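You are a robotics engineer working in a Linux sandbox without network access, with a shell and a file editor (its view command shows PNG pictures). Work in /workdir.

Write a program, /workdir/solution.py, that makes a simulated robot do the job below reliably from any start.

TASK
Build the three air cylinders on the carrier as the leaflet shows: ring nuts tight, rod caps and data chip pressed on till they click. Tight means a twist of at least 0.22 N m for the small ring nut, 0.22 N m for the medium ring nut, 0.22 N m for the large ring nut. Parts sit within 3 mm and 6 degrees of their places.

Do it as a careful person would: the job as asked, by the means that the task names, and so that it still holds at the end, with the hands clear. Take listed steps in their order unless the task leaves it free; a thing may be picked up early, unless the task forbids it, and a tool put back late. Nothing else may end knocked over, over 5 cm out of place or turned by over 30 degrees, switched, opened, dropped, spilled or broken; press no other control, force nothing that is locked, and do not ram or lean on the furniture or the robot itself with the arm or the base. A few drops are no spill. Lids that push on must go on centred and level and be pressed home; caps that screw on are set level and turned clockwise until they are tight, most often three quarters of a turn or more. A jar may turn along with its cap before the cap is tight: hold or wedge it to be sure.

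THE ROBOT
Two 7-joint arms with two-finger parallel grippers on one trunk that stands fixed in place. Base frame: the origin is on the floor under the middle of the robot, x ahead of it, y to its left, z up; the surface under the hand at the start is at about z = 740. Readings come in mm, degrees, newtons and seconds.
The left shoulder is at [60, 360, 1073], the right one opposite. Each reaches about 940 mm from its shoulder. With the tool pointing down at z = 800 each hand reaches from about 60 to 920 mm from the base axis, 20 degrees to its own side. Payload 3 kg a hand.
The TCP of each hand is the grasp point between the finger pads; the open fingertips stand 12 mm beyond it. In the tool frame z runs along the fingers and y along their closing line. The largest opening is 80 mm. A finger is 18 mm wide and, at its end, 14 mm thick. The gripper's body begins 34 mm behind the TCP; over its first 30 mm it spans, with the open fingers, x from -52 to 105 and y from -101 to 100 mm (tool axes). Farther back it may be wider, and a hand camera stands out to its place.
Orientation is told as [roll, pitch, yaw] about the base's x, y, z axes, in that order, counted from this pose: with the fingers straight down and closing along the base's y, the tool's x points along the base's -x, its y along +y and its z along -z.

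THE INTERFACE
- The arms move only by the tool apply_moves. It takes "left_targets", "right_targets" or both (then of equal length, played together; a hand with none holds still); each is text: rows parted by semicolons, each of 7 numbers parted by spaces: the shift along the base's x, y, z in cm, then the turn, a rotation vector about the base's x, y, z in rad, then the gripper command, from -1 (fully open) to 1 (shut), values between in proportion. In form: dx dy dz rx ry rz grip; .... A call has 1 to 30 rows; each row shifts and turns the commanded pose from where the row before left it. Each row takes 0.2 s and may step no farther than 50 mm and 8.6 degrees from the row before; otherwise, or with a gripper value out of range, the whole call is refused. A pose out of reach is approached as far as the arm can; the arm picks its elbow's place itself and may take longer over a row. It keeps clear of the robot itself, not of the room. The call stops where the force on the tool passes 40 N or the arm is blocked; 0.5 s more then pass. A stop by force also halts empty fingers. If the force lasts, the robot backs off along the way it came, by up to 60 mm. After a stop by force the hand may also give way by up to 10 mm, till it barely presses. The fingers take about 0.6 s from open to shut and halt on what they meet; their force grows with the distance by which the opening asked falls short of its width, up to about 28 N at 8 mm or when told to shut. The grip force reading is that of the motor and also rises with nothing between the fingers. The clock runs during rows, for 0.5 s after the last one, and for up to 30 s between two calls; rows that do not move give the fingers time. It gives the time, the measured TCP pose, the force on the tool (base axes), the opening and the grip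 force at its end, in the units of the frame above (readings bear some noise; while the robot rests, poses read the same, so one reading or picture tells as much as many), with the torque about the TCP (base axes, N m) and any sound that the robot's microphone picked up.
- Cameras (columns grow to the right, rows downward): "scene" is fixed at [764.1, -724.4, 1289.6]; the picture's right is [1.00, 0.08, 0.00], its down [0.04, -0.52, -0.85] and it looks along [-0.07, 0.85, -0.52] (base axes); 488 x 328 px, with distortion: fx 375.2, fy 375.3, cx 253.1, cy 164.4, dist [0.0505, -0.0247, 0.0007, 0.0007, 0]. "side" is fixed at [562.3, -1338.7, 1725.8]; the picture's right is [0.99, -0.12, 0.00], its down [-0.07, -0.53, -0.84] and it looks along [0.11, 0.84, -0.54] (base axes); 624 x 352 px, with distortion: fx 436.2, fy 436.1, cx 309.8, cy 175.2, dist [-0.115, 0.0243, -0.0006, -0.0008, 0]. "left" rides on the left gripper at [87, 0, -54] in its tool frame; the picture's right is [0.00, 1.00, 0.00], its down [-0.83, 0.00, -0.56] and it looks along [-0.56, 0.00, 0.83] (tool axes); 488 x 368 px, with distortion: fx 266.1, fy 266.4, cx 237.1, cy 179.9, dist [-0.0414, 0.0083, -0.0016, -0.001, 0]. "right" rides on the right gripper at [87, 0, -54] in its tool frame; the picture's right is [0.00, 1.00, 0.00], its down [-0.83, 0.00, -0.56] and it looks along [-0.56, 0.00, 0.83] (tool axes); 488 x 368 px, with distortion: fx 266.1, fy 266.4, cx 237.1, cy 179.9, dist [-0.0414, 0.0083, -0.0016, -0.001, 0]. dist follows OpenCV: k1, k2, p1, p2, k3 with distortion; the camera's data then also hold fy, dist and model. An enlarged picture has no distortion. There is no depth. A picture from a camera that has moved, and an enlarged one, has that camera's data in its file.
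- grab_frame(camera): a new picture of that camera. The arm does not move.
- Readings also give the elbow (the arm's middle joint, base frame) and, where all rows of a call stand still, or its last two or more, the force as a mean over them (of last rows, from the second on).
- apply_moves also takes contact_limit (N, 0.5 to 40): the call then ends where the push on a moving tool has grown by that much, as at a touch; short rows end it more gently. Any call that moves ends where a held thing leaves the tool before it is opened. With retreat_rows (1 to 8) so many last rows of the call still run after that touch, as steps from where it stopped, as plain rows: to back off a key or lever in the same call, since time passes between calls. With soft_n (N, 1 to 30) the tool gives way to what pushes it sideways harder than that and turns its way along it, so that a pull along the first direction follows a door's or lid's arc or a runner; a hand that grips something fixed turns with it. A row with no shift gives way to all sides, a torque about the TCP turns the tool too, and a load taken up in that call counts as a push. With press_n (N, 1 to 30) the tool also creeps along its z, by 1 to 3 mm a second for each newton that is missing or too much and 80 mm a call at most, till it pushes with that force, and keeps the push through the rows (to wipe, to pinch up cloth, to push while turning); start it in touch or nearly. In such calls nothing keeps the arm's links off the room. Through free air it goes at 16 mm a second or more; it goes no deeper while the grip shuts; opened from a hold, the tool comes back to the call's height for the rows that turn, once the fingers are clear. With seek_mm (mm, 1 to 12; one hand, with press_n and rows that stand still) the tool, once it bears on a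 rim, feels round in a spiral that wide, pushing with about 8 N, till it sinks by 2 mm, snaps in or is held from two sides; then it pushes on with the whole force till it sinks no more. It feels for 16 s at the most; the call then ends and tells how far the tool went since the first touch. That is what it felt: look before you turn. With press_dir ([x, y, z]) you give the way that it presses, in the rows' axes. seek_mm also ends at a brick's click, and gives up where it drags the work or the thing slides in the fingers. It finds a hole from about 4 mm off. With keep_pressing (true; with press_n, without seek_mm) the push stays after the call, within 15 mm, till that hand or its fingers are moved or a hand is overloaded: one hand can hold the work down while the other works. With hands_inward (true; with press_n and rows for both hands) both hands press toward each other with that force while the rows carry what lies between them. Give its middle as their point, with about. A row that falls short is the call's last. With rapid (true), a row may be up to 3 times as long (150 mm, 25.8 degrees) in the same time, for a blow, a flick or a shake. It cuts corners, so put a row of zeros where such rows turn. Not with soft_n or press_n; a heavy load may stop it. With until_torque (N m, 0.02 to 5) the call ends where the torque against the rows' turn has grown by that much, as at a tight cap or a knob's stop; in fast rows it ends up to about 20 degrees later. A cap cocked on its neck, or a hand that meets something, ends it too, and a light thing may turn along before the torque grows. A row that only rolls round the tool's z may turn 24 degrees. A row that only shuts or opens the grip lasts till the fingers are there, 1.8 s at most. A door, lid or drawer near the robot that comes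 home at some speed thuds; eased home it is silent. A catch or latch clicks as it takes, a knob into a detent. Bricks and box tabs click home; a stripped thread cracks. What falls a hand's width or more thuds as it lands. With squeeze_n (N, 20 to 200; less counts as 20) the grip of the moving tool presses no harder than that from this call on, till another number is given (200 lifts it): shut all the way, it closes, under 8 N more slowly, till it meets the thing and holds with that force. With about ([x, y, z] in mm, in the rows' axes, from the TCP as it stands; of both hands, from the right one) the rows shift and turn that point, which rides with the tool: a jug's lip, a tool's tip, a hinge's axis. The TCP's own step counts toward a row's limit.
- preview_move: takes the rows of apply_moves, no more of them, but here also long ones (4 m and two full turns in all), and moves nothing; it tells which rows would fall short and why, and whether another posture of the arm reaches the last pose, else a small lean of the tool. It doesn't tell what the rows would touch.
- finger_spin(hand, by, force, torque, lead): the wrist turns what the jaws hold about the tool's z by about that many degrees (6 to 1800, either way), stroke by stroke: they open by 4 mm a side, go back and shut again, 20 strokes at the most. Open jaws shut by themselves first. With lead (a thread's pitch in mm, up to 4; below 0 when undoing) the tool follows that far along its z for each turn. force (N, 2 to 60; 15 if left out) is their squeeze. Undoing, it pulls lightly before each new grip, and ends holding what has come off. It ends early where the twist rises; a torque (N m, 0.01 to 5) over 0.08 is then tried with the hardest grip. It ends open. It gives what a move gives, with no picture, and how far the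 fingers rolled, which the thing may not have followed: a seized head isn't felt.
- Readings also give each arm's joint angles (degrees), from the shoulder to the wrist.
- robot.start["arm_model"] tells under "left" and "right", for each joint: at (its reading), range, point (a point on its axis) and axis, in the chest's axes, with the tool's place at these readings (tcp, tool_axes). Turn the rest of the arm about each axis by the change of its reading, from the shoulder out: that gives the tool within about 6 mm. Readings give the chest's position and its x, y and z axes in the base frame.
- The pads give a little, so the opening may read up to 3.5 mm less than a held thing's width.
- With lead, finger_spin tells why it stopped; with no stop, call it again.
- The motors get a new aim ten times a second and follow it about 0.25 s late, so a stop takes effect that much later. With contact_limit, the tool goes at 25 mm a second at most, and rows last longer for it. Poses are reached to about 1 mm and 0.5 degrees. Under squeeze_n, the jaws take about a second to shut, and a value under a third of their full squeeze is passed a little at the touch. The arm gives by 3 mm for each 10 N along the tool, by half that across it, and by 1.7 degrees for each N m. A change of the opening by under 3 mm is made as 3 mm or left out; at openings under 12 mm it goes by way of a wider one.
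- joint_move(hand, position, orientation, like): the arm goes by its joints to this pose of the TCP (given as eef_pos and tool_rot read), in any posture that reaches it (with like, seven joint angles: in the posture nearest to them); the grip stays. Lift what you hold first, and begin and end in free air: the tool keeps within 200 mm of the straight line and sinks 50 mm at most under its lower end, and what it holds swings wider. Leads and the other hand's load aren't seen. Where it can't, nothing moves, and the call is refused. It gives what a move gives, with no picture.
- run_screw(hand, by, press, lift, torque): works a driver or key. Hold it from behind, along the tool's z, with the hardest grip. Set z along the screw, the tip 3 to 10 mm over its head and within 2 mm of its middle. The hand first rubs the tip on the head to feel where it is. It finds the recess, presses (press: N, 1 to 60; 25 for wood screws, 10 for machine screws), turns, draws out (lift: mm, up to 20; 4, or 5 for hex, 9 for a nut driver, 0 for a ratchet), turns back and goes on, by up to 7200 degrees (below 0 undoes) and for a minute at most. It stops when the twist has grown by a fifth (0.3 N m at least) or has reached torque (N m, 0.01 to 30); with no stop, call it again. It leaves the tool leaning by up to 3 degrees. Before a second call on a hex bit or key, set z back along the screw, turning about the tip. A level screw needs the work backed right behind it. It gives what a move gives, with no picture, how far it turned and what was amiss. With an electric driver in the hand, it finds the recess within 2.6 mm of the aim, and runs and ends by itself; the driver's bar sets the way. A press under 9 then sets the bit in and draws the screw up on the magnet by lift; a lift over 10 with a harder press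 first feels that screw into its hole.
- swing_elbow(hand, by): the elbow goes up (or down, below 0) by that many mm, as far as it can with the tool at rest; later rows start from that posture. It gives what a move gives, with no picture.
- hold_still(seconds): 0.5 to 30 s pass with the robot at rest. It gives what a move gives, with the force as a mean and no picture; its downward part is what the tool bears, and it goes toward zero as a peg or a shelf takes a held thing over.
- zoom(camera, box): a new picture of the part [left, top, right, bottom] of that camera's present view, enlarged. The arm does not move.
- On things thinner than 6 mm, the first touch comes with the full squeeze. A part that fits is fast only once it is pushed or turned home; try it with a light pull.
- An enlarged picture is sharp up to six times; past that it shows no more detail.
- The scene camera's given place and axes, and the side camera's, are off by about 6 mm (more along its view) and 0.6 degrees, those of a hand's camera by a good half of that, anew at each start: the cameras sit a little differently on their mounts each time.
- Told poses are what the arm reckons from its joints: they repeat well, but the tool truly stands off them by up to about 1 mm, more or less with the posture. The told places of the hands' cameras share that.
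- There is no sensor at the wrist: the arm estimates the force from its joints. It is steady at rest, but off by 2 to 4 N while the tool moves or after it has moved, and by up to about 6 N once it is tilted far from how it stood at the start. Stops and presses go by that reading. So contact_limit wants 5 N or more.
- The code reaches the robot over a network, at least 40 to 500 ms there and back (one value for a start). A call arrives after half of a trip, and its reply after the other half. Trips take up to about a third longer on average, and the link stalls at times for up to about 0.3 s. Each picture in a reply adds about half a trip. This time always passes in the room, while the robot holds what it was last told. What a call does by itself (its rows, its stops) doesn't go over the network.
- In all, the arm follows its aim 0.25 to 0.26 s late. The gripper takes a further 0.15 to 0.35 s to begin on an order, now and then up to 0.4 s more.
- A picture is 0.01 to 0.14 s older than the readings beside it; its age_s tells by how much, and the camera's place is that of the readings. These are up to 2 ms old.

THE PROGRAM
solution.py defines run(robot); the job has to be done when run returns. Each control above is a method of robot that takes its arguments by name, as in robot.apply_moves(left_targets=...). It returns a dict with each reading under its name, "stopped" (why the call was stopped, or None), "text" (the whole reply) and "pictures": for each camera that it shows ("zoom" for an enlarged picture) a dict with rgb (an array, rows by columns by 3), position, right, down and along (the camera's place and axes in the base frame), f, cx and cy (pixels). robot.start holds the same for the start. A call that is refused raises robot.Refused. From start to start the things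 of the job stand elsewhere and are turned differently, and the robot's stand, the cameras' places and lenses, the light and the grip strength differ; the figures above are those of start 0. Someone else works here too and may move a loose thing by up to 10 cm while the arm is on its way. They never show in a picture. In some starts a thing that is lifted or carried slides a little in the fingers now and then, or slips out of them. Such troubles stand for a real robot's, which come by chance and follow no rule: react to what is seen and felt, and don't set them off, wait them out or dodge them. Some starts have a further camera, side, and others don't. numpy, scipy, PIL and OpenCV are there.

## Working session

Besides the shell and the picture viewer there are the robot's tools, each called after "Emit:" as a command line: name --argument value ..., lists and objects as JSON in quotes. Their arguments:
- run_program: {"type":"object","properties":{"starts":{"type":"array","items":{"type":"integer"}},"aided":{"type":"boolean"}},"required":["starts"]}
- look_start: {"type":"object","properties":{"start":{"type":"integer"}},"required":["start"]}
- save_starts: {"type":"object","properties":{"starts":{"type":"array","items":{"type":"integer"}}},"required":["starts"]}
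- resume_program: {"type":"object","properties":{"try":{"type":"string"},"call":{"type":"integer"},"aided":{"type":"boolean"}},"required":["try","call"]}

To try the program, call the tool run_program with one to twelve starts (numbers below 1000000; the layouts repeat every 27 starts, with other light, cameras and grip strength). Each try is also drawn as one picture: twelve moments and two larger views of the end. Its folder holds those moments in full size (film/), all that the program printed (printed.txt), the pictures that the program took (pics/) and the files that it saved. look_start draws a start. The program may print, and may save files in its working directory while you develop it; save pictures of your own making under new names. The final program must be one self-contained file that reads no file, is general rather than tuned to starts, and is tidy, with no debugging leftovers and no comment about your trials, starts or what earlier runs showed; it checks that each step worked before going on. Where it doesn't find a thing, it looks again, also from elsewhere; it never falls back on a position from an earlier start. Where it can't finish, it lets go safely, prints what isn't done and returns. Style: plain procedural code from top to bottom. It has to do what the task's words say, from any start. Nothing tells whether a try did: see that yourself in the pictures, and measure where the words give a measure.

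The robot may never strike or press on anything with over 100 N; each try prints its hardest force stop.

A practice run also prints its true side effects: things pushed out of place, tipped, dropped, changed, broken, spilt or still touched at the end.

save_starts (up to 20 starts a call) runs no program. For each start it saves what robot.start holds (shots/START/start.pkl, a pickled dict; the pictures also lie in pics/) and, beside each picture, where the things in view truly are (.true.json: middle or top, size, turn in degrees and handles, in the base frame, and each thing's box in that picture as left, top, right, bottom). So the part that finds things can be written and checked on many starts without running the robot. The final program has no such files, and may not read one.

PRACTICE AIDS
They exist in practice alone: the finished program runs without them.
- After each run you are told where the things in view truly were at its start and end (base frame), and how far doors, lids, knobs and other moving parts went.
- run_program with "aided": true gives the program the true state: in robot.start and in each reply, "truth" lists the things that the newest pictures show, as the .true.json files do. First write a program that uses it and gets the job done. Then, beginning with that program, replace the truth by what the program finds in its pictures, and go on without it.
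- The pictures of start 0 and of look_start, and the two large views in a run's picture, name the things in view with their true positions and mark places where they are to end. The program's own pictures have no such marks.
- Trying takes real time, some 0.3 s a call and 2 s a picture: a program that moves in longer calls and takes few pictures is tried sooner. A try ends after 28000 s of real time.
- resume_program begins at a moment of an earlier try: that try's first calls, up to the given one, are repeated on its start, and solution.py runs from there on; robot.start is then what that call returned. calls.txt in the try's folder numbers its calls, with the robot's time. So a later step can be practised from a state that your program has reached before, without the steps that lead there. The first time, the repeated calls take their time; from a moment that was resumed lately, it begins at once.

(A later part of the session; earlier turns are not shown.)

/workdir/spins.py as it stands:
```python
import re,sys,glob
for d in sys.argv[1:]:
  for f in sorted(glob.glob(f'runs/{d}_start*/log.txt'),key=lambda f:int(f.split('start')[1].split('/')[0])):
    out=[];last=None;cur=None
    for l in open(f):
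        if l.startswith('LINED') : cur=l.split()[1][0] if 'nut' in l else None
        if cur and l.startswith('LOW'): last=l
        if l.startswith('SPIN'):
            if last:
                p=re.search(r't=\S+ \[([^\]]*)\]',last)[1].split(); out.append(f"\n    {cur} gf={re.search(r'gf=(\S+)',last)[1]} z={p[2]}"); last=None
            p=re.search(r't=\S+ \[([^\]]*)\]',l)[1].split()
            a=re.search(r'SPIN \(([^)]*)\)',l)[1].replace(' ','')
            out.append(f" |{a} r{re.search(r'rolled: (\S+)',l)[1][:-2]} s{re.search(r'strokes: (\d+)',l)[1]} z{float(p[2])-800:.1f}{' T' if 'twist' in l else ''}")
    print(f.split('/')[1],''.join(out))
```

```bash
cd /workdir && cat src/60_build.py src/90_run.py; cat dev.py xd.py x11.py
```

```text
# ---------------------------------------------------------------- fitting the parts

# Heights of a part's foot over the table: where it passes a rod's tip or a rim, and where it sits.
GATES = {"data chip": [18], "barrel": [20], "piston": [74], "spring": [118], "guide bush": [118, 74],
         "ring nut": [118, 77], "rod cap": [118]}
SEAT = {"data chip": 12, "barrel": 12, "piston": 22, "spring": 34, "guide bush": 68, "ring nut": 65, "rod cap": 109}
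# How low the fingers take each part, and by how much it may stop short of that.
DEPTH = {"data chip": (11, 5.5), "barrel": (11.2, 2.8), "piston": (21.2, 2.8), "spring": (56, 2.5),
         "guide bush": (67.2, 2.8), "ring nut": (67.6, 4.5), "rod cap": (108, 5.5)}
THREAD_START, THREAD_PITCH = 69.6, 1.5
TWISTS = (.34, .34, .34, .3, .3, .26, .26)


def part_of(kind, size):
    return next(part for part in world.parts if (part.kind, part.size) == (kind, size))


def place_of(part, height):
    """A point at that height on the axis along which the part goes in."""
    if part.kind in ("data chip", "barrel"):
        return on_carrier(SOCKET if part.kind == "data chip" else POCKETS[part.size], height)
    base = part_of("barrel" if part.kind in ("piston", "ring nut") else "piston", part.size)
    return np.array([*base.pos[:2], world.table + height])


def fitting_pose(part, height):
    """The left hand's pose that has the part on its axis, with its foot at that height."""
    yaw = bearing(world.carrier.axes[:, 0])
    if part.foot:
        yaw = wrap(yaw - bearing((TOOL_DOWN @ part.grip[1])[:, 0]) + 10, 90) - 10
    return pose_for(part.grip, place_of(part, height), yaw)


def foot_of(part):
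    """Where the held part's foot is, counted from the table under its place."""
    return carried(pose_of("left"), part.grip)[0] - place_of(part, 0)


def line_up(part):
    """Brings the held part over its place."""
    first = GATES[part.kind][0]
    travel("left", fitting_pose(part, first + 12))
    if not check_grip("left", part) or abs(fitting_pose(part, first)[4]) > 5:
        raise Stuck(f"the {part.name} sits askew in the fingers")
    move("left", fitting_pose(part, first + 5), step=4)


def centre(part, gate, nudge):
    """Takes out what the arm has strayed from the part's axis, just above that height."""
    for height in (gate + 3.5, gate + 2.5):
        error = np.array([*nudge, height]) - foot_of(part)
        if np.linalg.norm(error[:2]) > .55:
            move("left", aim_of("left") + np.array([*(error * [.8, .8, 1]), 0, 0]), contact_limit=9)


def lower(part, height):
    """Lowers the held part's foot to that height. Gives by how much it has stopped short."""
    start, way = aim_of("left"), foot_of(part)[2] - height
    poses = leg(start, raised(start, -min(way, 10.0)), 2.5)
    if way > 10:
        poses += leg(poses[-1], raised(start, -way), 5)
    send("left", poses + poses[-1:], contact_limit=9)
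    return foot_of(part)[2] - height


def insert(part):
    """Lowers the held part into its place; where it sticks, lifts it, looks and aims anew."""
    gates, (depth, slack), nudge = GATES[part.kind], DEPTH[part.kind], np.zeros(2)
    for attempt in range(4):
        line_up(part)
        for gate, goal in zip(gates, [g + 5 for g in gates[1:]] + [depth]):
            centre(part, gate, nudge)
            if lower(part, goal) > slack:
                break
        if attempt > 1 and foot_of(part)[2] > depth + slack and part.kind != "ring nut":
            send("left", [aim_of("left")] * 4, press_n=9, seek_mm=4)
            lower(part, depth)
        if foot_of(part)[2] < depth + slack:
            return
        nudge = -.7 * unit(foot_of(part)[:2] - nudge) if attempt else nudge
        move("left", raised(aim_of("left"), gates[0] + 12 - foot_of(part)[2]), step=8)
    raise Stuck(f"the {part.name} does not go in")


def settle(part, height):
    part.pos, part.axes, part.fitted = place_of(part, height), world.carrier.axes, True


def height_of(part):
    """Looks at a part on its axis. Gives its foot's height, or None if it is not seen there."""
    pos, axes, support = fit_part(part, [close_up("left", part, 6)], (.5, .5, 2, .01, .01, .01))
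    return pos[2] - world.table if support > .45 else None


def over_place(part, height):
    """The left hand's upright pose on the part's axis, with the TCP at that height."""
    return np.array([*place_of(part, height), bearing(world.carrier.axes[:, 0]), 0])


def clicked():
    return any("snap" in sound or "click" in sound for sound in world.heard)


def press(*forces):
    """Presses down, harder each time, until it clicks; then eases off."""
    for force in forces:
        send("left", [aim_of("left")] * 8, press_n=force)
        if clicked():
            break
    send("left", [raised(aim_of("left"), .25 * force)] * 2)


def press_home(part):
    """Presses a part on till it clicks: in the fingers, and failing that with the shut fingertips on its top."""
    if world.held["left"] is not None:
        if not clicked():
            press(15, 22)
        let_go("left", part, 22)
    if not clicked():
        top = SEAT[part.kind] + part.height + 12.2
        check_fitted(part, 4.5)
        travel("left", over_place(part, top + 10))
        set_fingers("left", 0)
        move("left", over_place(part, top), step=2.5, contact_limit=8)
        press(22, 30, 30)
        move("left", over_place(part, top + 15), step=8)
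        set_fingers("left", part.span + 10)
    if not clicked():
        raise Trouble(f"the {part.name} does not click on")


def spin(by, torque):
    """Turns the nut; the hand sinks along, but stays clear of the rods. Gives whether it met the twist."""
    lead = np.clip((pose_of("left")[2] - world.table - 86.5) / 3, .5, THREAD_PITCH)
    reply = world.robot.finger_spin(hand="left", by=by, force=15, torque=torque, lead=float(lead * np.sign(by)))
    take_reply("left", reply, True)
    world.opening["left"] = opening_of("left")
    return "twist" in (reply["stopped"] or "")


def tighten(part):
    """Screws the nut down until it lies on its seat and a further go finds it tight at once."""
    seat, height = SEAT[part.kind], THREAD_START
    if world.held["left"] is None or abs(pose_of("left")[4]) > 1.5 or pose_of("left")[2] < world.table + 88:
        world.held["left"] = None
        set_fingers("left", part.span + 8)
        move("left", over_place(part, height + part.hold), step=5, contact_limit=8)
    world.held["left"] = None
    for twist in TWISTS:
        turns = (height - seat) / THREAD_PITCH if height > seat + 1.5 else 0
        tight = spin(min(round(360 * turns) + 150, 1500), twist)
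        rolled = world.reply["fingers rolled"]
        settle(part, seat + 1 if tight else height - 1)
        height = height_of(part)
        if height is None:
            raise Lost(part, "is not on its thread")
        if tight and height > seat + 2.5:
            spin(-360, 2 * twist)
        elif tight and not turns and rolled < 40:
            return let_go("left", part, 22)
    raise Trouble(f"the {part.name} does not get tight")


def check_fitted(part, within=2.5):
    """Looks whether a released part sits in its place, if need be from other sides."""
    seat, first = SEAT[part.kind], aim_of("left")
    for swing in (0, 40, -40):
        if swing:
            travel("left", np.array([*first[:2], world.table + 150, swing, 0]))
        settle(part, seat)
        height = height_of(part)
        if height is not None and abs(height - seat) < within:
            spot_part("left", part, .8, .01)
            return
    raise Lost(part, "does not sit in its place")


def check_dropped(part):
    """Looks that a released spring has left the fingers and sunk into its barrel."""
    for height in (DEPTH[part.kind][0], foot_of(part)[2]):
        settle(part, height)
        if height_of(part) is not None:
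            raise Lost(part, "has not sunk into its barrel")
    settle(part, SEAT[part.kind])


def fit_in(part):
    """Takes a part from the table and fits it."""
    fetch(part)
    world.heard = []
    try:
        insert(part)
    except Lost:
        if apart(part.pos, place_of(part, 0)) > 3 or part.pos[2] > world.table + GATES[part.kind][0]:
            raise
        set_fingers("left", part.span + 10)
    if part.kind == "ring nut":
        tighten(part)
    elif part.kind in ("data chip", "rod cap"):
        press_home(part)
    else:
        let_go("left", part, 40 if part.kind == "spring" else 22)
    if part.kind == "spring":
        check_dropped(part)
    else:
        check_fitted(part)


# ---------------------------------------------------------------- the whole job

def begin(robot):
    world.robot, world.reply = robot, robot.start
    world.lens = {hand: robot.start["pictures"][hand] for hand in SIDE}
    world.mount = {hand: told_mount(world.lens[hand], hand) for hand in SIDE}
    world.opening = {hand: 80.0 for hand in SIDE}
    world.aim = {hand: tool_of(hand) for hand in SIDE}
    world.yaw = {hand: 0.0 for hand in SIDE}
    world.held = {hand: None for hand in SIDE}
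    world.heard = []
    world.table, world.carrier, world.leaflet = 740.0, None, None
    world.parts = [make_part("data chip", 0)] + [make_part(kind, size) for kind in STEPS for size in range(3)]


def build(part):
    """Fits one part; takes it afresh if it sticks, and finds it again if it gets lost on the way."""
    for _ in range(6):
        try:
            if world.held["left"] is not None:
                set_down("left", part)
            return fit_in(part)
        except Stuck as stuck:
            print(f"{stuck}; taking it afresh")
        except Lost as lost:
            print(f"{lost}; looking for it")
            find_again(lost.part)
    raise Trouble(f"the {part.name} could not be fitted")


def withdraw():
    """Puts down whatever is held and takes both hands away from the work."""
    for hand in SIDE:
        try:
            if world.held[hand] is not None:
                set_down(hand, world.held[hand])
            if world.carrier is not None:
                park(hand)
        except (Trouble, world.robot.Refused) as trouble:
            print(f"the {hand} hand could not withdraw: {trouble}")


def run(robot):
    begin(robot)
    done = 0
    try:
        survey()
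        for part in world.parts:
            build(part)
            done += 1
    except (Trouble, robot.Refused) as trouble:
        print(f"stopped: {trouble}")
    withdraw()
    if done < len(world.parts):
        print("not done: " + ", ".join(part.name for part in world.parts[done:]))
    else:
        print("the three cylinders are built")
# ---- development only
import pickle, time, os, sys
np.set_printoptions(precision=2,suppress=True,linewidth=200)
DEV=SimpleNamespace(n=0,calls=0,fits=[],truth={},was=set())
def P(name): return next(p for p in world.parts if p.name==name)
def st(h='left'):
    r=world.reply
    extra=' | '.join(l for l in r['text'].split('\n') if not l.startswith(('left_','right_','chest','time_s')) and 'joints allow' not in l)
    extra=extra.replace('the force on the tool changed by as much as was asked; the commanded pose now lies on the row\'s line, as far along as the tool got','touch')
    return f"[{DEV.calls}] t={r['time_s']} {pose_of(h)} F={r[h+'_wrist_force']} M={r[h+'_moment']} j={[round(v) for v in r[h+'_joint angles']]} w={r[h+'_grip_width']} gf={r[h+'_finger_force']} {extra}"
class Counter:
    def __init__(s,r): s._r=r; s.start=r.start; s.Refused=r.Refused
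    def __getattr__(s,n):
        f=getattr(s._r,n)
        def g(**k):
            r=f(**k); DEV.calls+=1
            for t in r.get('truth',[]) if isinstance(r,dict) else []:
                c=np.array(t['centre'],float); old=DEV.truth.get(t['name']); DEV.truth[t['name']]=c
                held=any(p is not None and p.name==t['name'] for p in world.held.values())
                if old is not None and np.linalg.norm(c-old)>3 and not held and t['name'] not in DEV.was: print(f'!! [{DEV.calls}] moved',t['name'],old,'->',c,{k:v for k,v in t.items() if k not in('name','centre','box')})
                (DEV.was.add if held else DEV.was.discard)(t['name'])
            DEV.was|={p.name for p in world.held.values() if p is not None}
            if r.get('stopped') or 'heard' in r['text']: print(f'!  [{DEV.calls}]',str(r.get('stopped'))[:110],[l for l in r['text'].splitlines() if l.startswith('heard')])
            return r
        return g
def overlay(view,part,pos,axes):
    im=np.ascontiguousarray(view.rgb[:,:,::-1])
    e=outline(part,pos,axes,view)
    for u,v in project(view,pos+e[:,:3]@axes.T): cv2.circle(im,(int(u*16),int(v*16)),12,(0,255,0),-1,cv2.LINE_AA,4)
    return im
_fit_part=fit_part
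def fit_part(part,views,spread,frame=None,pivot=None):
    pos,axes,sup=_fit_part(part,views,spread,frame,pivot)
    if part.kind not in('carrier','leaflet') and getattr(DEV,'verbose',True):
        DEV.n+=1
        os.makedirs('fits',exist_ok=True)
        im=overlay(views[0],part,pos,axes); cv2.putText(im,f'{DEV.n} {part.name} {sup:.2f}',(4,28),0,.6,(0,255,255),2)
        cv2.imwrite(f'fits/{DEV.n:03d}.jpg',im)
        print(f'   fit {DEV.n} {part.name}{" (held)" if frame is not None else ""} sup={sup:.2f} pos={pos} d={pos-part.pos} tilt={np.degrees(axes[:2,2])} yaw={bearing(axes[:,0]):.1f}')
        if sup<.72: pickle.dump((part,[vars(v) for v in views],spread,frame,pivot,world.parts,(pos,axes,sup)),open(f'fits/{DEV.n:03d}.pkl','wb'))
    return pos,axes,sup
def save(tag):
    d={k:v for k,v in vars(world).items() if k not in('robot','reply')}
    pickle.dump((d,DEV.calls,DEV.n),open(f'state_{tag}.pkl','wb')); print(f'== state {tag} at call {DEV.calls}')
def restore(robot,path):
    d,DEV.calls,DEV.n=pickle.load(open('/workdir/runs/'+path,'rb'))
    vars(world).update(d); world.robot=Counter(robot); world.reply=robot.start
    for i,p in enumerate(world.parts):
        q=make_part(p.kind,p.size); q.span=q.width
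        for a in ('pos','axes','fitted','grip','span'):
            if hasattr(p,a): setattr(q,a,getattr(p,a))
        world.parts[i]=q
        for h in SIDE:
            if world.held[h] is p: world.held[h]=q
    if not hasattr(world,'yaw'): world.yaw={h:SIDE[h]*reading(h,'joint angles')[6] for h in SIDE}
    world.carrier.name='carrier'; world.leaflet.name='leaflet'
def rel(part): return foot_of(part)
def tr(word):
    for t in world.robot.grab_frame(camera='left').get('truth',[]):
        if word in t['name']: print('   T',t['name'],t['centre'],t['yaw'],t['tilt'],{k:v for k,v in t.items() if k not in('name','centre','yaw','tilt','size','foot_top_z')})
# ---- logging wrappers (development only)
def _wrap(name,after):
    f=globals()[name]
    def g(*a,**k):
        r=f(*a,**k); after(r,*a,**k); return r
    globals()[name]=g
def _surveyed(r):
    DEV.verbose=True
    print('survey',world.reply['time_s'],round(time.process_time()),world.carrier.pos,world.leaflet.pos,round(bearing(world.leaflet.axes[:,0])))
    for t in world.robot.start.get('truth',[]):
        d=P(t['name']).pos[:2]-t['centre'][:2]
        if np.linalg.norm(d)>3: print('  off',t['name'],d)
    save('survey')
_wrap('survey',_surveyed)
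_wrap('line_up',lambda r,part:print('LINED',part.name,rel(part),part.grip[0],st()))
_wrap('lower',lambda r,part,h:print('LOW',round(r,1),rel(part),st()))
_wrap('press',lambda r,*f:print('PRESSED',f,st()))
_wrap('centre',lambda r,part,g,n:print('CENTRED',g,n,rel(part)))
_wrap('look_round',lambda r,p:print('!! LOOKED ROUND',p))
_wrap('spin',lambda r,*a:print('SPIN',a,st()))
_wrap('pick',lambda r,part,*a:print('PICKED',r.hand,part.name,f'room {r.room:.0f}',part.grip[0],st(r.hand)))
_wrap('set_down',lambda r,hand,part,*a:print('SET',hand,part.name,part.pos))
_wrap('let_go',lambda r,hand,part,*a:print('LETGO',hand,'tilt',round(np.degrees(np.arccos(min(1,part.axes[2,2])))),'wound',round(winding(hand,pose_of(hand))),'bend',round(forearm_slope(hand,pose_of(hand))-pose_of(hand)[4]*np.cos(np.radians(winding(hand,pose_of(hand))))),st(hand)))
_wrap('build',lambda r,part:save(part.name.replace(' ','_')))
_find_again=find_again
def find_again(part):
    print('!!! LOST',part.name,part.pos,st(),st('right')); save(f'lost{DEV.calls}')
    for t in world.robot.grab_frame(camera='scene').get('truth',[]):
        if t['name']==part.name or t.get('tilt'): print('   T',t)
    _find_again(part); print('!!! FOUND',part.name,middle(part),part.axes[:,2])
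_run=run
def job(robot): _run(Counter(robot))
def run(robot):
    DEV.verbose=False
    out=sys.stdout; sys.stdout=open('log.txt','w',buffering=1)
    try: job(robot)
    except Exception:
        import traceback; traceback.print_exc(file=sys.stdout); print('stopped: CRASH',repr(sys.exc_info()[1]))
    finally:
        sys.stdout=out
        L=open('log.txt').read().splitlines()
        for l in [l for l in L if l.startswith(('!! [','!!! L','stopped','not done','the '))][-5:]: print(l[:170])
        print('cpu',round(time.process_time()))
def nut_truth():
    T={t['name']:t for t in world.robot.grab_frame(camera='left').get('truth',[])}
    return ' '.join(f"{n}:{T[n]['centre']} y{T[n]['yaw']} t{T[n]['tilt']}" for n in ('small ring nut','small barrel') if n in T)
def job(robot):
    restore(robot,'028_start19/state_large_guide_bush.pkl')
    world.aim={h:tool_of(h) for h in SIDE}; world.yaw['left']=-220.; world.opening['left']=60.
    part=P('small ring nut'); settle(part,65)
    print(st(),nut_truth())
    for z in (830,826.5):
        p=np.array([*part.pos[:2],z,-60,0]); move('left',p); move('left',raised(p,0)+[0,0,0,-10,0]); print('at',st())
        set_fingers('left',0); print('shut',st(),nut_truth())
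        for i in range(12):
            send('left',[aim_of('left')+[0,0,0,-3,0]]*1); print(i,st(),nut_truth())
        set_fingers('left',52); print('open',st(),nut_truth())
```

```bash
cd /workdir && ls runs | tail -20; cat runs/029_start19/log.txt | cut -c1-330; python3 spins.py 018 028 2>/dev/null | head -80
```

```text
025_start4
025_start8
026_start8
027_start0
027_start1
027_start2
027_start3
028_start15
028_start16
028_start17
028_start18
028_start19
028_start2
028_start20
028_start21
028_start22
028_start23
028_start3
028_start4
029_start19
[344] t=672.1 [ 763.7  239.2  829.3 -220.4    0.5] F=[-0.2, 0.4, 2.0] M=[0.01, 0.04, -0.08] j=[-18, 54, 37, 83, -37, 55, -192] w=61.0 gf=0.0 fingers rolled: 1120.0 | strokes: 7 small ring nut:[765.0, 240.0, 813.0] y-87.0 t0 small barrel:[765.0, 240.0, 783.0] y-91.0 t0
at [348] t=681.0 [764.4 239.8 828.9 -69.9  -0.1] F=[-0.8, 0.0, 1.0] M=[0.19, -0.08, -0.04] j=[0, 47, 11, 85, -11, 49, -54] w=61.0 gf=0.2 
shut [349] t=682.7 [764.5 239.9 828.9 -69.9  -0.1] F=[-0.7, 0.2, 1.1] M=[0.14, -0.07, -0.02] j=[0, 47, 11, 85, -11, 49, -54] w=39.7 gf=27.1  small ring nut:[765.0, 240.0, 813.0] y-87.0 t0 small barrel:[765.0, 240.0, 783.0] y-90.0 t0
0 [351] t=683.8 [764.7 240.1 828.9 -72.3  -0.1] F=[-0.7, 0.6, 1.0] M=[0.03, -0.3, 0.36] j=[0, 47, 12, 85, -12, 49, -56] w=39.7 gf=26.2  small ring nut:[765.0, 240.0, 813.0] y-87.0 t0 small barrel:[765.0, 240.0, 783.0] y-91.0 t0
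1 [353] t=684.9 [764.6 240.  829.  -75.2  -0.2] F=[1.3, 2.6, 1.4] M=[-0.03, -0.26, 0.41] j=[0, 47, 12, 85, -12, 49, -59] w=39.7 gf=27.1  small ring nut:[765.0, 240.0, 813.0] y-88.0 t0 small barrel:[765.0, 240.0, 783.0] y-91.0 t0
2 [355] t=686.0 [764.6 239.9 829.  -78.   -0.2] F=[0.5, 0.0, 0.9] M=[-0.03, -0.04, 0.42] j=[0, 47, 13, 85, -13, 49, -61] w=40.0 gf=26.8  small ring nut:[765.0, 240.0, 813.0] y-91.0 t0 small barrel:[765.0, 240.0, 783.0] y-91.0 t0
3 [357] t=687.1 [764.6 240.1 829.  -80.8  -0.2] F=[-0.1, -0.4, 0.3] M=[0.03, -0.02, 0.37] j=[-1, 47, 13, 85, -13, 49, -64] w=40.2 gf=27.1  small ring nut:[765.0, 240.0, 813.0] y-91.0 t0 small barrel:[765.0, 240.0, 783.0] y-91.0 t0
4 [359] t=688.2 [764.7 239.4 829.  -84.3   0.1] F=[0.8, -1.1, 0.7] M=[0.03, 0.0, 0.19] j=[-2, 48, 14, 85, -14, 49, -67] w=40.5 gf=26.6  small ring nut:[765.0, 240.0, 813.0] y-92.0 t0 small barrel:[765.0, 240.0, 783.0] y-91.0 t0
5 [361] t=689.4 [764.7 240.3 829.  -87.4  -0.1] F=[3.2, -0.8, 0.5] M=[0.08, -0.11, 0.26] j=[-2, 48, 14, 85, -14, 49, -70] w=40.8 gf=27.5  small ring nut:[765.0, 240.0, 813.0] y-92.0 t0 small barrel:[765.0, 240.0, 783.0] y-91.0 t0
6 [363] t=690.5 [764.6 239.8 829.1 -90.4  -0.2] F=[1.9, 0.0, 0.5] M=[-0.09, 0.04, 0.1] j=[-2, 48, 15, 85, -15, 49, -73] w=40.8 gf=27.1  small ring nut:[765.0, 240.0, 813.0] y-92.0 t0 small barrel:[765.0, 240.0, 783.0] y-91.0 t0
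7 [365] t=691.5 [764.8 239.8 829.1 -93.3  -0.2] F=[1.1, -0.5, -0.9] M=[-0.07, 0.09, 0.0] j=[-3, 48, 16, 85, -16, 49, -75] w=40.8 gf=27.7  small ring nut:[765.0, 240.0, 813.0] y-92.0 t0 small barrel:[765.0, 240.0, 783.0] y-91.0 t0
8 [367] t=692.6 [764.6 239.5 829.  -96.5  -0.1] F=[0.9, -0.3, -0.7] M=[-0.01, 0.08, -0.07] j=[-3, 48, 16, 85, -16, 49, -78] w=40.5 gf=27.3  small ring nut:[765.0, 240.0, 813.0] y-92.0 t0 small barrel:[765.0, 240.0, 783.0] y-91.0 t0
9 [369] t=693.7 [764.6 240.  829.1 -99.8  -0.1] F=[1.6, 1.3, 0.8] M=[-0.08, -0.17, 0.01] j=[-4, 48, 17, 85, -17, 49, -81] w=40.5 gf=26.4  small ring nut:[765.0, 240.0, 813.0] y-92.0 t0 small barrel:[765.0, 240.0, 783.0] y-91.0 t0
10 [371] t=694.8 [ 764.3  239.4  829.1 -102.9   -0.2] F=[0.7, -0.1, 2.0] M=[0.05, -0.04, 0.08] j=[-4, 48, 17, 85, -17, 49, -84] w=40.2 gf=26.8  small ring nut:[765.0, 240.0, 813.0] y-92.0 t0 small barrel:[765.0, 240.0, 783.0] y-91.0 t0
11 [373] t=695.9 [ 764.3  239.2  829.1 -105.8   -0.2] F=[0.3, -1.0, 0.7] M=[0.14, -0.13, 0.06] j=[-4, 48, 18, 85, -18, 49, -86] w=39.7 gf=26.8  small ring nut:[765.0, 240.0, 813.0] y-92.0 t0 small barrel:[765.0, 240.0, 783.0] y-91.0 t0
open [375] t=697.4 [ 764.3  239.3  829.1 -105.8   -0.1] F=[0.2, -0.6, 0.6] M=[0.13, -0.16, -0.12] j=[-4, 48, 18, 85, -18, 49, -86] w=51.8 gf=0.1  small ring nut:[765.0, 240.0, 813.0] y-92.0 t0 small barrel:[765.0, 240.0, 783.0] y-91.0 t0
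at [378] t=702.1 [764.3 239.6 825.9 -70.1  -0.2] F=[-0.7, -0.3, -2.4] M=[0.07, -0.28, -0.07] j=[1, 48, 11, 85, -11, 49, -54] w=51.8 gf=0.1 
shut [379] t=703.9 [764.4 239.7 826.1 -70.1  -0.2] F=[-0.4, -0.3, -2.3] M=[0.06, -0.25, -0.06] j=[1, 48, 11, 85, -11, 49, -54] w=40.8 gf=26.8  small ring nut:[765.0, 240.0, 813.0] y-91.0 t0 small barrel:[765.0, 240.0, 783.0] y-90.0 t0
0 [381] t=705.0 [764.8 239.7 826.1 -72.8  -0.2] F=[0.2, -0.5, -0.5] M=[0.16, -0.11, -0.03] j=[0, 48, 12, 85, -12, 49, -57] w=40.5 gf=26.6  small ring nut:[765.0, 240.0, 813.0] y-92.0 t0 small barrel:[765.0, 240.0, 783.0] y-91.0 t0
1 [383] t=706.1 [764.8 239.7 826.1 -75.9  -0.3] F=[0.2, -1.2, -0.6] M=[0.26, -0.08, -0.11] j=[0, 48, 12, 85, -12, 49, -60] w=40.2 gf=26.0  small ring nut:[765.0, 240.0, 813.0] y-92.0 t0 small barrel:[765.0, 240.0, 783.0] y-91.0 t0
2 [385] t=707.2 [764.9 239.8 826.1 -77.9  -0.3] F=[0.4, -0.2, -1.2] M=[0.2, -0.02, 0.31] j=[0, 48, 13, 85, -13, 49, -61] w=40.2 gf=25.4  small ring nut:[765.0, 240.0, 813.0] y-92.0 t0 small barrel:[765.0, 240.0, 783.0] y-91.0 t0
3 [387] t=708.3 [764.8 239.8 826.1 -80.8  -0.3] F=[1.8, 2.0, -1.3] M=[0.25, -0.02, 0.44] j=[-1, 48, 13, 85, -13, 49, -64] w=40.5 gf=26.3  small ring nut:[765.0, 240.0, 813.0] y-93.0 t0 small barrel:[765.0, 240.0, 783.0] y-91.0 t0
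4 [389] t=709.4 [764.8 239.2 826.2 -84.1  -0.4] F=[-0.5, 0.8, -1.2] M=[-0.09, -0.02, 0.35] j=[-1, 48, 14, 85, -14, 49, -67] w=40.8 gf=26.8  small ring nut:[765.0, 240.0, 813.0] y-93.0 t0 small barrel:[765.0, 240.0, 783.0] y-91.0 t0
5 [391] t=710.4 [764.7 239.8 826.2 -87.   -0.3] F=[-0.9, 0.5, -0.7] M=[0.01, -0.24, 0.37] j=[-2, 48, 14, 85, -14, 49, -69] w=41.0 gf=27.0  small ring nut:[765.0, 240.0, 813.0] y-93.0 t0 small barrel:[765.0, 240.0, 783.0] y-91.0 t0
6 [393] t=711.6 [764.9 239.8 826.2 -90.5  -0.1] F=[-0.6, 0.2, 0.3] M=[0.06, -0.32, 0.16] j=[-2, 48, 15, 85, -15, 49, -73] w=41.3 gf=27.3  small ring nut:[765.0, 240.0, 813.0] y-93.0 t0 small barrel:[765.0, 240.0, 783.0] y-91.0 t0
7 [395] t=712.7 [764.9 239.6 826.2 -93.3  -0.1] F=[-0.8, -0.8, 0.5] M=[0.06, -0.38, 0.16] j=[-3, 48, 16, 85, -16, 49, -75] w=41.3 gf=26.8  small ring nut:[765.0, 240.0, 813.0] y-93.0 t0 small barrel:[765.0, 240.0, 783.0] y-91.0 t0
8 [397] t=713.8 [764.7 239.6 826.2 -96.7  -0.1] F=[0.7, 1.0, 0.3] M=[-0.32, -0.34, -0.06] j=[-3, 48, 16, 85, -16, 49, -78] w=41.3 gf=26.4  small ring nut:[765.0, 240.0, 813.0] y-93.0 t0 small barrel:[765.0, 240.0, 783.0] y-91.0 t0
9 [399] t=714.9 [764.5 240.4 826.4 -99.4  -0.1] F=[-0.4, 0.9, 1.1] M=[-0.1, -0.37, -0.01] j=[-4, 48, 17, 85, -17, 49, -81] w=41.0 gf=27.0  small ring nut:[765.0, 240.0, 813.0] y-93.0 t0 small barrel:[765.0, 240.0, 783.0] y-91.0 t0
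10 [401] t=716.0 [ 764.7  239.5  826.5 -102.8    0.2] F=[1.2, 0.1, 0.8] M=[-0.05, -0.24, 0.09] j=[-4, 48, 18, 85, -17, 49, -84] w=40.8 gf=27.0  small ring nut:[765.0, 240.0, 813.0] y-93.0 t0 small barrel:[765.0, 240.0, 783.0] y-91.0 t0
11 [403] t=717.1 [ 764.7  239.3  826.5 -105.9   -0. ] F=[0.1, 0.0, 1.1] M=[-0.16, 0.01, -0.2] j=[-4, 49, 18, 85, -18, 50, -87] w=40.2 gf=25.4  small ring nut:[765.0, 240.0, 813.0] y-93.0 t0 small barrel:[765.0, 240.0, 783.0] y-91.0 t0
open [405] t=718.4 [ 764.7  239.4  826.4 -105.8    0.1] F=[-0.2, 0.2, 1.1] M=[-0.16, 0.01, -0.21] j=[-4, 49, 18, 85, -18, 50, -87] w=52.4 gf=0.1  small ring nut:[765.0, 240.0, 813.0] y-93.0 t0 small barrel:[765.0, 240.0, 783.0] y-91.0 t0
018_start0 
    s gf=27.8 z=830. |1254,0.34 r1072 s8 z26.4 T |150,0.34 r27 s2 z26.8 T
    m gf=28.1 z=830.4 |1254,0.34 r1082 s8 z26.5 T |150,0.34 r23 s2 z26.7 T
    l gf=28.0 z=830. |1254,0.34 r1082 s8 z26.1 T |150,0.34 r2 s2 z26.3 T
018_start1 
    s gf=28.1 z=830.9 |1254,0.34 r1079 s8 z26.7 T |150,0.34 r150 s6 z28.2 |150,0.34 r2 s2 z29.6 T
    m gf=28.1 z=831.1 |1254,0.34 r1082 s8 z27.4 T |150,0.34 r8 s2 z27.5 T
    l gf=28.2 z=830.3 |1254,0.34 r1082 s8 z27.5 T |150,0.34 r2 s2 z27.9 T
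018_start5 
    s gf=40.9 z=830.7 |1254,0.34 r1072 s8 z28.0 T |150,0.34 r2 s2 z28.1 T
    m gf=41.2 z=831.7 |1254,0.34 r1082 s8 z26.9 T |150,0.34 r20 s2 z27.2 T
    l gf=40.9 z=831.4 |1254,0.34 r1082 s8 z28.7 T |150,0.34 r2 s2 z29.0 T
018_start6 
018_start7 
    s gf=43.1 z=830.6 |1254,0.34 r1100 s8 z28.5 T |150,0.34 r21 s2 z28.9 T
    m gf=42.7 z=830.6 |1254,0.34 r1082 s8 z26.5 T |150,0.34 r3 s2 z26.9 T
    l gf=42.9 z=830.6 |1254,0.34 r1082 s8 z26.0 T |150,0.34 r1 s2 z26.1 T
018_start8 
    s gf=45.2 z=830.3 |1254,0.34 r1072 s8 z27.4 T |150,0.34 r11 s2 z27.7 T
    m gf=45.3 z=829.7 |1254,0.34 r1082 s8 z26.6 T |150,0.34 r9 s2 z26.8 T
    l gf=45.1 z=830.1 |1254,0.34 r1082 s8 z26.3 T |150,0.34 r2 s2 z26.6 T
018_start9 
    s gf=41.7 z=829.8 |1254,0.34 r1100 s8 z26.8 T |150,0.34 r55 s2 z27.4 T |150,0.34 r28 s2 z27.9 T
    m gf=42.1 z=829.9 |1254,0.34 r950 s6 z27.8 |150,0.34 r150 s3 z27.8 |150,0.34 r12 s2 z27.7 T
    l gf=41.2 z=829.9 |1254,0.34 r1082 s8 z25.2 T |150,0.34 r1 s2 z25.2 T
018_start10 
    s gf=29.9 z=831.1 |1254,0.34 r1100 s8 z27.8 T |150,0.34 r11 s2 z28.2 T
    m gf=29.8 z=831. |1254,0.34 r1130 s7 z28.4 |150,0.34 r17 s2 z28.5 T
018_start11 
018_start12 
    s gf=29.0 z=832.1 |1254,0.34 r1120 s7 z28.8 |150,0.34 r2 s2 z28.6 T
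    m gf=28.8 z=830.9 |1254,0.34 r1082 s8 z27.4 T |150,0.34 r20 s2 z27.7 T
    l gf=27.8 z=829.9 |1254,0.34 r1082 s8 z26.7 T |150,0.34 r2 s2 z27.2 T
018_start13 
    s gf=40.8 z=829.8 |1254,0.34 r1093 s8 z28.0 T |150,0.34 r28 s2 z28.3 T
    m gf=41.4 z=830. |1254,0.34 r1082 s8 z25.6 T |150,0.34 r23 s2 z25.9 T
    l gf=40.9 z=830.5 |1254,0.34 r1082 s8 z26.6 T |150,0.34 r2 s2 z26.7 T
018_start14 
028_start2 
    s gf=19.6 z=830.3 |1254,0.34 r1072 s8 z27.5 T |150,0.34 r27 s2 z28.1 T
    m gf=20.0 z=830.4 |1254,0.34 r1082 s8 z27.7 T |150,0.34 r2 s2 z27.7 T
    l gf=19.7 z=830. |1254,0.34 r1088 s8 z26.4 T |150,0.34 r2 s2 z26.2 T
028_start3 
    s gf=40.9 z=831.2 |1254,0.34 r1120 s7 z27.1 |150,0.34 r2 s2 z27.1 T
    m gf=40.7 z=830.6 |1254,0.34 r1088 s8 z28.0 T |150,0.34 r21 s2 z28.4 T
028_start4 
    s gf=41.2 z=830.3 |1254,0.34 r1072 s8 z25.6 T |150,0.34 r2 s2 z25.6 T
    m gf=42.0 z=830.2 |1254,0.34 r1083 s8 z26.4 T |150,0.34 r2 s2 z26.9 T
    l gf=41.7 z=830.8 |1254,0.34 r1083 s8 z28.0 T |150,0.34 r2 s2 z28.1 T
028_start15 
    s gf=22.7 z=828.8 |1254,0.34 r1072 s8 z24.9 T |150,0.34 r11 s2 z25.2 T
    m gf=23.6 z=830.1 |1254,0.34 r1083 s8 z27.8 T |150,0.34 r11 s2 z28.3 T
028_start16 
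    s gf=36.5 z=829.8 |1254,0.34 r1073 s8 z27.9 T |150,0.34 r11 s2 z28.5 T
    m gf=37.6 z=830.6 |1254,0.34 r1082 s8 z29.7 T |150,0.34 r23 s2 z30.1 T
    l gf=36.5 z=830.2 |1254,0.34 r1083 s8 z27.3 T |150,0.34 r2 s2 z27.4 T
028_start17 
    s gf=34.9 z=831.9 |1254,0.34 r1072 s8 z28.0 T |150,0.34 r11 s2 z28.1 T
    m gf=34.6 z=829.7 |1254,0.34 r1082 s8 z26.0 T |150,0.34 r2 s2 z26.2 T
    l gf=34.8 z=829.2 |1254,0.34 r1082 s8 z25.6 T |150,0.34 r2 s2 z25.6 T
028_start18 
    s gf=35.2 z=830.9 |1254,0.34 r1100 s8 z27.6 T |150,0.34 r11 s2 z28.0 T
028_start19 
    s gf=26.9 z=831.7 |1254,0.34 r1120 s7 z29.5 |150,0.34 r150 s4 z30.3 |150,0.34 r150 s3 z30.3 |150,0.3 r59 s2 z30.9 T |150,0.3 r108 s3 z28.5
028_start20 
    s gf=27.3 z=830.9 |1254,0.34 r1120 s7 z24.9 |150,0.34 r150 s4 z26.3 |150,0.34 r150 s3 z27.1 |150,0.3 r38 s2 z27.5 T
028_start21 
028_start22 
    s gf=20.8 z=832.4 |1254,0.34 r1072 s8 z31.3 T |150,0.34 r28 s2 z31.7 T
    m gf=20.5 z=831.2 |1254,0.34 r1082 s8 z30.0 T |150,0.34 r2 s2 z30.1 T
    l gf=20.7 z=829.8 |1254,0.34 r1082 s8 z26.3 T |150,0.34 r2 s2 z26.4 T
028_start23 
    s gf=38.9 z=831. |1254,0.34 r1093 s8 z29.1 T |150,0.34 r55 s2 z29.6 T |150,0.34 r55 s2 z30.2 T |150,0.3 r28 s2 z30.6 T
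    m gf=39.2 z=830.2 |1254,0.34 r1103 s8 z27.8 T |150,0.34 r1 s2 z27.9 T
```

```bash
cd /workdir && grep -h "^SPIN" runs/028_start2/log.txt runs/028_start19/log.txt | cut -c1-700 | head -30; cat spins.py
```

```text
SPIN (1254, 0.34) [363] t=715.8 [ 765.   241.5  827.5 -162.1    0.1] F=[1.0, -1.2, 0.4] M=[-0.07, 0.1, 0.17] j=[-10, 50, 25, 84, -25, 52, -139] w=63.0 gf=0.0 fingers rolled: 1072.0 | strokes: 8 | stopped: the twist at the wrist rose to the torque asked for
SPIN (150, 0.34) [365] t=730.2 [ 765.5  241.6  828.1 -130.8   -0.2] F=[0.5, -1.8, 0.1] M=[0.1, -0.05, 0.09] j=[-6, 49, 20, 84, -20, 50, -110] w=62.6 gf=0.2 fingers rolled: 27.0 | strokes: 2 | stopped: the twist at the wrist rose to the torque asked for
SPIN (1254, 0.34) [386] t=841.0 [ 765.8  159.5  827.7 -159.     0.1] F=[1.7, -0.8, 0.6] M=[-0.05, 0.07, 0.19] j=[-3, 54, 26, 78, -26, 54, -130] w=73.4 gf=0.1 fingers rolled: 1082.0 | strokes: 8 | stopped: the twist at the wrist rose to the torque asked for
SPIN (150, 0.34) [388] t=854.2 [ 765.9  159.6  827.7 -166.1    0.1] F=[0.5, -1.3, 1.2] M=[0.0, -0.05, 0.14] j=[-4, 54, 27, 78, -27, 55, -137] w=71.3 gf=0.0 fingers rolled: 2.0 | strokes: 2 | stopped: the twist at the wrist rose to the torque asked for
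SPIN (1254, 0.34) [425] t=995.9 [ 765.7   67.8  826.4 -147.9   -0.7] F=[-0.2, -0.8, 0.6] M=[-0.03, -0.11, 0.12] j=[8, 60, 23, 66, -24, 58, -115] w=71.6 gf=0.1 fingers rolled: 1088.0 | strokes: 8 | stopped: the twist at the wrist rose to the torque asked for
SPIN (150, 0.34) [427] t=1008.4 [ 765.4   67.8  826.2 -155.2   -0.7] F=[-0.9, -0.3, 0.5] M=[-0.16, -0.15, 0.06] j=[7, 60, 24, 66, -25, 58, -122] w=69.8 gf=0.1 fingers rolled: 2.0 | strokes: 2 | stopped: the twist at the wrist rose to the torque asked for
SPIN (1254, 0.34) [377] t=672.1 [763.8 239.4 829.5 139.6   0.5] F=[-0.2, 0.4, 2.0] M=[0.01, 0.04, -0.08] j=[-18, 54, 37, 83, -37, 55, -192] w=61.0 gf=0.2 fingers rolled: 1120.0 | strokes: 7
SPIN (150, 0.34) [379] t=708.4 [764.7 240.2 830.3 166.4   0.3] F=[0.3, -1.6, -0.4] M=[0.3, -0.08, -0.14] j=[-15, 52, 32, 84, -32, 54, -167] w=61.0 gf=0.1 fingers rolled: 150.0 | strokes: 4
SPIN (150, 0.34) [381] t=741.6 [764.7 240.4 830.3 133.8   0.3] F=[-0.1, -1.4, 2.3] M=[0.08, -0.08, 0.04] j=[-19, 54, 37, 83, -36, 56, -198] w=61.3 gf=0.0 fingers rolled: 150.0 | strokes: 3
SPIN (150, 0.3) [383] t=766.9 [ 765.   240.7  830.9 -105.6    0.2] F=[0.5, -0.1, 1.4] M=[0.08, 0.06, -0.02] j=[-4, 48, 17, 85, -16, 50, -87] w=61.3 gf=0.2 fingers rolled: 59.0 | strokes: 2 | stopped: the twist at the wrist rose to the torque asked for
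SPIN (150, 0.3) [385] t=798.8 [ 766.3  240.6  828.5 -135.8    0.2] F=[-1.6, 0.5, -0.1] M=[-0.1, -0.22, 0.03] j=[-8, 50, 22, 84, -22, 51, -115] w=0.0 gf=19.5 fingers rolled: 108.0 | strokes: 3 | stopped: the grip shut on nothing
import re,sys,glob
for d in sys.argv[1:]:
  for f in sorted(glob.glob(f'runs/{d}_start*/log.txt'),key=lambda f:int(f.split('start')[1].split('/')[0])):
    out=[];last=None;cur=None
    for l in open(f):
        if l.startswith('LINED') : cur=l.split()[1][0] if 'nut' in l else None
        if cur and l.startswith('LOW'): last=l
        if l.startswith('SPIN'):
            if last:
                p=re.search(r't=\S+ \[([^\]]*)\]',last)[1].split(); out.append(f"\n    {cur} gf={re.search(r'gf=(\S+)',last)[1]} z={p[2]}"); last=None
            p=re.search(r't=\S+ \[([^\]]*)\]',l)[1].split()
            a=re.search(r'SPIN \(([^)]*)\)',l)[1].replace(' ','')
            out.append(f" |{a} r{re.search(r'rolled: (\S+)',l)[1][:-2]} s{re.search(r'strokes: (\d+)',l)[1]} z{float(p[2])-800:.1f}{' T' if 'twist' in l else ''}")
    print(f.split('/')[1],''.join(out))
```

```bash
cd /workdir && grep -h "^!  \[" runs/018_*/log.txt runs/028_*/log.txt | sed 's/^!  \[[0-9]*\] //' | sort | uniq -c | sort -rn | head -20; grep -h "^!!! LOST" runs/018_*/log.txt runs/028_*/log.txt | cut -c1-420
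```

```text
     97 the twist at the wrist rose to the torque asked for []
     58 None ['heard: snap']
     14 stopped in row 8 (left hand): the force on the tool changed by as much as was asked; the commanded pose now li []
     10 stopped in row 5 (left hand): the force on the tool changed by as much as was asked; the commanded pose now li []
      9 stopped in row 6 (left hand): the force on the tool changed by as much as was asked; the commanded pose now li []
      4 stopped in row 4 (left hand): the force on the tool changed by as much as was asked; the commanded pose now li []
      4 stopped in row 17 (left hand): the force on the tool changed by as much as was asked; the commanded pose now l []
      2 stopped in row 7 (left hand): the force on the tool changed by as much as was asked; the commanded pose now li []
      2 stopped in row 6 (left hand): the held thing left the tool; the commanded pose is now the measured one []
      2 stopped in row 5 (left hand): the held thing left the tool; the commanded pose is now the measured one []
      2 stopped in row 12 (right hand): the force on the tool changed by as much as was asked; the commanded pose now  []
      2 stopped in row 11 (right hand): the force on the tool changed by as much as was asked; the commanded pose now  []
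      1 the grip shut on nothing []
      1 stopped in row 6 (left hand): the force on the tool changed by as much as was asked; the commanded pose now li ['heard: snap']
      1 stopped in row 4 (left hand): the held thing left the tool; the commanded pose is now the measured one []
      1 stopped in row 4 (left hand): it sank and bears again, or is held from two sides; the commanded pose is now th []
      1 stopped in row 22 (left hand): the held thing left the tool; the commanded pose is now the measured one []
      1 stopped in row 18 (right hand): the held thing left the tool; the commanded pose is now the measured one []
      1 stopped in row 12 (left hand): the held thing left the tool; the commanded pose is now the measured one ['heard: thud']
      1 stopped in row 11 (left hand): the held thing left the tool; the commanded pose is now the measured one ['heard: thud']
!!! LOST large guide bush [784.7  467.18 763.35] [268] t=509.1 [783.1 466.9 788.5   7.4  12. ] F=[0.5, 0.2, -0.7] M=[0.09, 0.12, 0.09] w=0.0 gf=19.8 stopped in row 6 (left hand): the held thing left the tool; the commanded pose is now the measured one [268] t=509.1 [ 469.3 -498.9 1019.9   -0.1   -0.1] F=[1.5, 0.2, -0.3] M=[-0.17, 0.32, 0.09] w=49.6 gf=0.0 stopped in row 6 (left hand): the held thing left the tool; th
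!!! LOST small piston [617.51 -85.42 844.68] [120] t=167.4 [618.1 -85.6 933.4 -38.4  -0.1] F=[2.1, 1.3, 0.1] M=[-0.01, 0.2, -0.09] w=0.0 gf=27.2 stopped in row 6 (left hand): the held thing left the tool; the commanded pose is now the measured one [120] t=167.4 [ 470.  -500.2 1020.1    0.1    0.1] F=[0.5, 0.1, 1.8] M=[-0.09, -0.01, 0.03] w=79.9 gf=0.1 stopped in row 6 (left hand): the held thing left the tool; the co
!!! LOST medium barrel [615.44  45.59 741.16] [96] t=139.9 [615.5  45.1 830.8 -59.4  -0.1] F=[0.2, 0.6, 0.8] M=[-0.01, -0.03, -0.05] w=56.3 gf=0.0  [96] t=139.9 [ 471.8 -500.1 1020.6    0.1    0.1] F=[1.1, 0.2, -0.5] M=[-0.21, 0.14, 0.14] w=50.0 gf=0.1 
!!! LOST large piston [696.9  378.34 872.64] [171] t=247.8 [696.1 377.3 962.4   1.5   0.2] F=[1.6, 0.4, 1.4] M=[0.07, 0.17, -0.05] w=0.0 gf=28.5 stopped in row 5 (left hand): the held thing left the tool; the commanded pose is now the measured one [171] t=247.8 [ 471.5 -500.6 1020.7    0.1    0.1] F=[1.3, 0.9, -0.3] M=[-0.13, 0.2, 0.04] w=50.0 gf=0.0 stopped in row 5 (left hand): the held thing left the tool; the com
!!! LOST data chip [651.32 177.75 740.76] [52] t=69.6 [652.2 177.8 786.3 -27.1   0.1] F=[-0.9, -0.6, -0.9] M=[0.13, -0.14, 0.11] w=33.5 gf=0.1  [52] t=69.6 [ 470.1 -499.3 1020.6   -0.1    0. ] F=[-1.5, -0.1, -0.3] M=[0.1, -0.13, -0.03] w=79.9 gf=0.1 
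!!! LOST large guide bush [757.01 374.12 838.63] [380] t=696.8 [756.9 374.3 862.4  41.1  -0. ] F=[-0.3, 1.5, 2.0] M=[-0.19, -0.05, -0.13] j=[-8, 40, 8, 91, -7, 49, 44] w=0.0 gf=19.9 stopped in row 4 (left hand): the held thing left the tool; the commanded pose is now the measured one [380] t=696.8 [ 470.7 -500.1 1019.7    0.2   -0.2] F=[-1.7, 0.5, 0.6] M=[-0.08, -0.2, 0.06] j=[-133, 35, 117, 142, -35, 61, 8] w=30.4 g
!!! LOST medium barrel [609.05 134.18 798.49] [119] t=146.3 [608.6 138.4 852.5 -82.5  29.5] F=[2.6, 0.5, -0.1] M=[-0.08, 0.34, -0.12] j=[-22, 32, 41, 126, 22, 19, -90] w=0.0 gf=26.0 stopped in row 22 (left hand): the held thing left the tool; the commanded pose is now the measured one [119] t=146.3 [ 468.9 -499.6 1019.8    0.1   -0.2] F=[0.8, 0.0, -0.3] M=[-0.01, -0.03, -0.02] j=[-5, -17, -13, 144, -5, 52, -15] w=79.
!!! LOST large barrel [583.61   6.81 740.08] [125] t=201.3 [583.6   7.8 829.7 -34.1   0.3] F=[1.3, -0.5, 0.3] M=[-0.02, 0.14, 0.01] j=[25, 34, 9, 109, -9, 38, 6] w=64.5 gf=0.0  [125] t=201.3 [ 470.  -499.9 1020.5    0.     0. ] F=[1.3, 0.6, -0.2] M=[-0.06, 0.16, 0.07] j=[-7, -16, -12, 144, -4, 52, -16] w=80.0 gf=0.1 
!!! LOST small ring nut [764.54 240.08 805.23] [386] t=798.8 [ 766.3  240.6  828.5 -135.8    0.2] F=[-1.6, 0.5, -0.1] M=[-0.1, -0.22, 0.03] j=[-8, 50, 22, 84, -22, 51, -115] w=0.0 gf=19.5 fingers rolled: 108.0 | strokes: 3 | stopped: the grip shut on nothing [386] t=798.8 [ 470.4 -499.7 1020.9   -0.    -0.1] F=[0.8, 2.2, -0.4] M=[-0.2, 0.21, -0.01] j=[2, -17, -20, 144, -7, 53, -13] w=51.6 gf=0.0 fingers rolled: 108.0
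!!! LOST large guide bush [779.52 231.5  890.14] [330] t=494.0 [779.6 231.6 913.9  13.8   0.1] F=[-1.3, 1.3, 0.9] M=[0.14, -0.17, -0.03] j=[2, 43, 11, 80, -9, 59, 29] w=0.0 gf=24.5 heard: thud | stopped in row 11 (left hand): the held thing left the tool; the commanded pose is now the measured one [330] t=494.0 [ 469.7 -500.2 1020.     0.3    0. ] F=[-0.3, -1.0, -1.1] M=[-0.01, -0.01, -0.08] j=[2, -17, -21, 144, -8, 
!!! LOST small piston [668.39 121.51 844.76] [157] t=263.0 [669.  121.1 932.7 -17.2  -0.2] F=[0.5, 1.3, 0.2] M=[-0.07, 0.01, -0.11] j=[7, 28, 16, 102, -9, 52, 10] w=0.0 gf=15.3 heard: thud | stopped in row 12 (left hand): the held thing left the tool; the commanded pose is now the measured one [157] t=263.0 [ 470.8 -499.8 1019.3   -0.1    0. ] F=[0.9, -1.4, 1.2] M=[0.14, 0.07, 0.06] j=[-2, -16, -17, 144, -6, 52, -14]
!!! LOST small ring nut [764.04 241.63 870.33] [345] t=513.3 [763.9 241.5 906.3  -0.2   1. ] F=[-1.2, 1.6, 0.0] M=[-0.14, -0.09, -0.05] j=[6, 39, 4, 87, -4, 54, 11] w=0.0 gf=28.9  [345] t=513.3 [ 470.4 -499.7 1019.1    0.2    0.1] F=[0.3, -0.9, -1.6] M=[0.14, 0.06, 0.14] j=[-1, -17, -18, 144, -6, 52, -14] w=52.2 gf=0.0 
!!! LOST medium barrel [605.5   76.37 765.06] [114] t=207.7 [ 470.1  499.1 1019.4    0.    -0.1] F=[0.3, -0.9, 0.6] M=[0.0, 0.16, -0.01] j=[-13, -16, -5, 144, -2, 52, -17] w=42.8 gf=0.0 stopped in row 18 (right hand): the held thing left the tool; the commanded pose is now the measured one [114] t=207.7 [604.7   75.3  819.    38.32  13.2 ] F=[-0.3, 1.4, -1.2] M=[-0.06, 0.0, 0.01] j=[31, 41, 8, 102, -12, 24, 8] w=6.1 
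```

```bash
cd /workdir && grep -n "LOST small ring nut" runs/028_start20/log.txt | cut -c1-50; n=$(grep -n "LOST small ring nut" runs/028_start20/log.txt | cut -d: -f1); sed -n "$((n-8)),$((n+30))p" runs/028_start20/log.txt | cut -c1-260
```

```text
sed: invalid option -- '8'
Usage: sed [OPTION]... {script-only-if-no-other-script} [input-file]...

  -n, --quiet, --silent
                 suppress automatic printing of pattern space
      --debug
                 annotate program execution
  -e script, --expression=script
                 add the script to the commands to be executed
  -f script-file, --file=script-file
                 add the contents of script-file to the commands to be executed
  --follow-symlinks
                 follow symlinks when processing in place
  -i[SUFFIX], --in-place[=SUFFIX]
                 edit files in place (makes backup if SUFFIX supplied)
  -l N, --line-length=N
                 specify the desired line-wrap length for the 'l' command
  --posix
                 disable all GNU extensions.
  -E, -r, --regexp-extended
                 use extended regular expressions in the script
                 (for portability use POSIX -E).
  -s, --separate
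                 consider files as separate rather than as a single,
                 continuous long stream.
      --sandbox
                 operate in sandbox mode (disable e/r/w commands).
  -u, --unbuffered
                 load minimal amounts of data from the input files and flush
                 the output buffers more often
  -z, --null-data
                 separate lines by NUL characters
      --help     display this help and exit
      --version  output version information and exit

If no -e, --expression, -f, or --file option is given, then the first
non-option argument is taken as the sed script to interpret.  All
remaining arguments are names of input files; if no input files are
specified, then the standard input is read.

GNU sed home page: <https://www.gnu.org/software/sed/>.
General help using GNU software: <https://www.gnu.org/gethelp/>.
```

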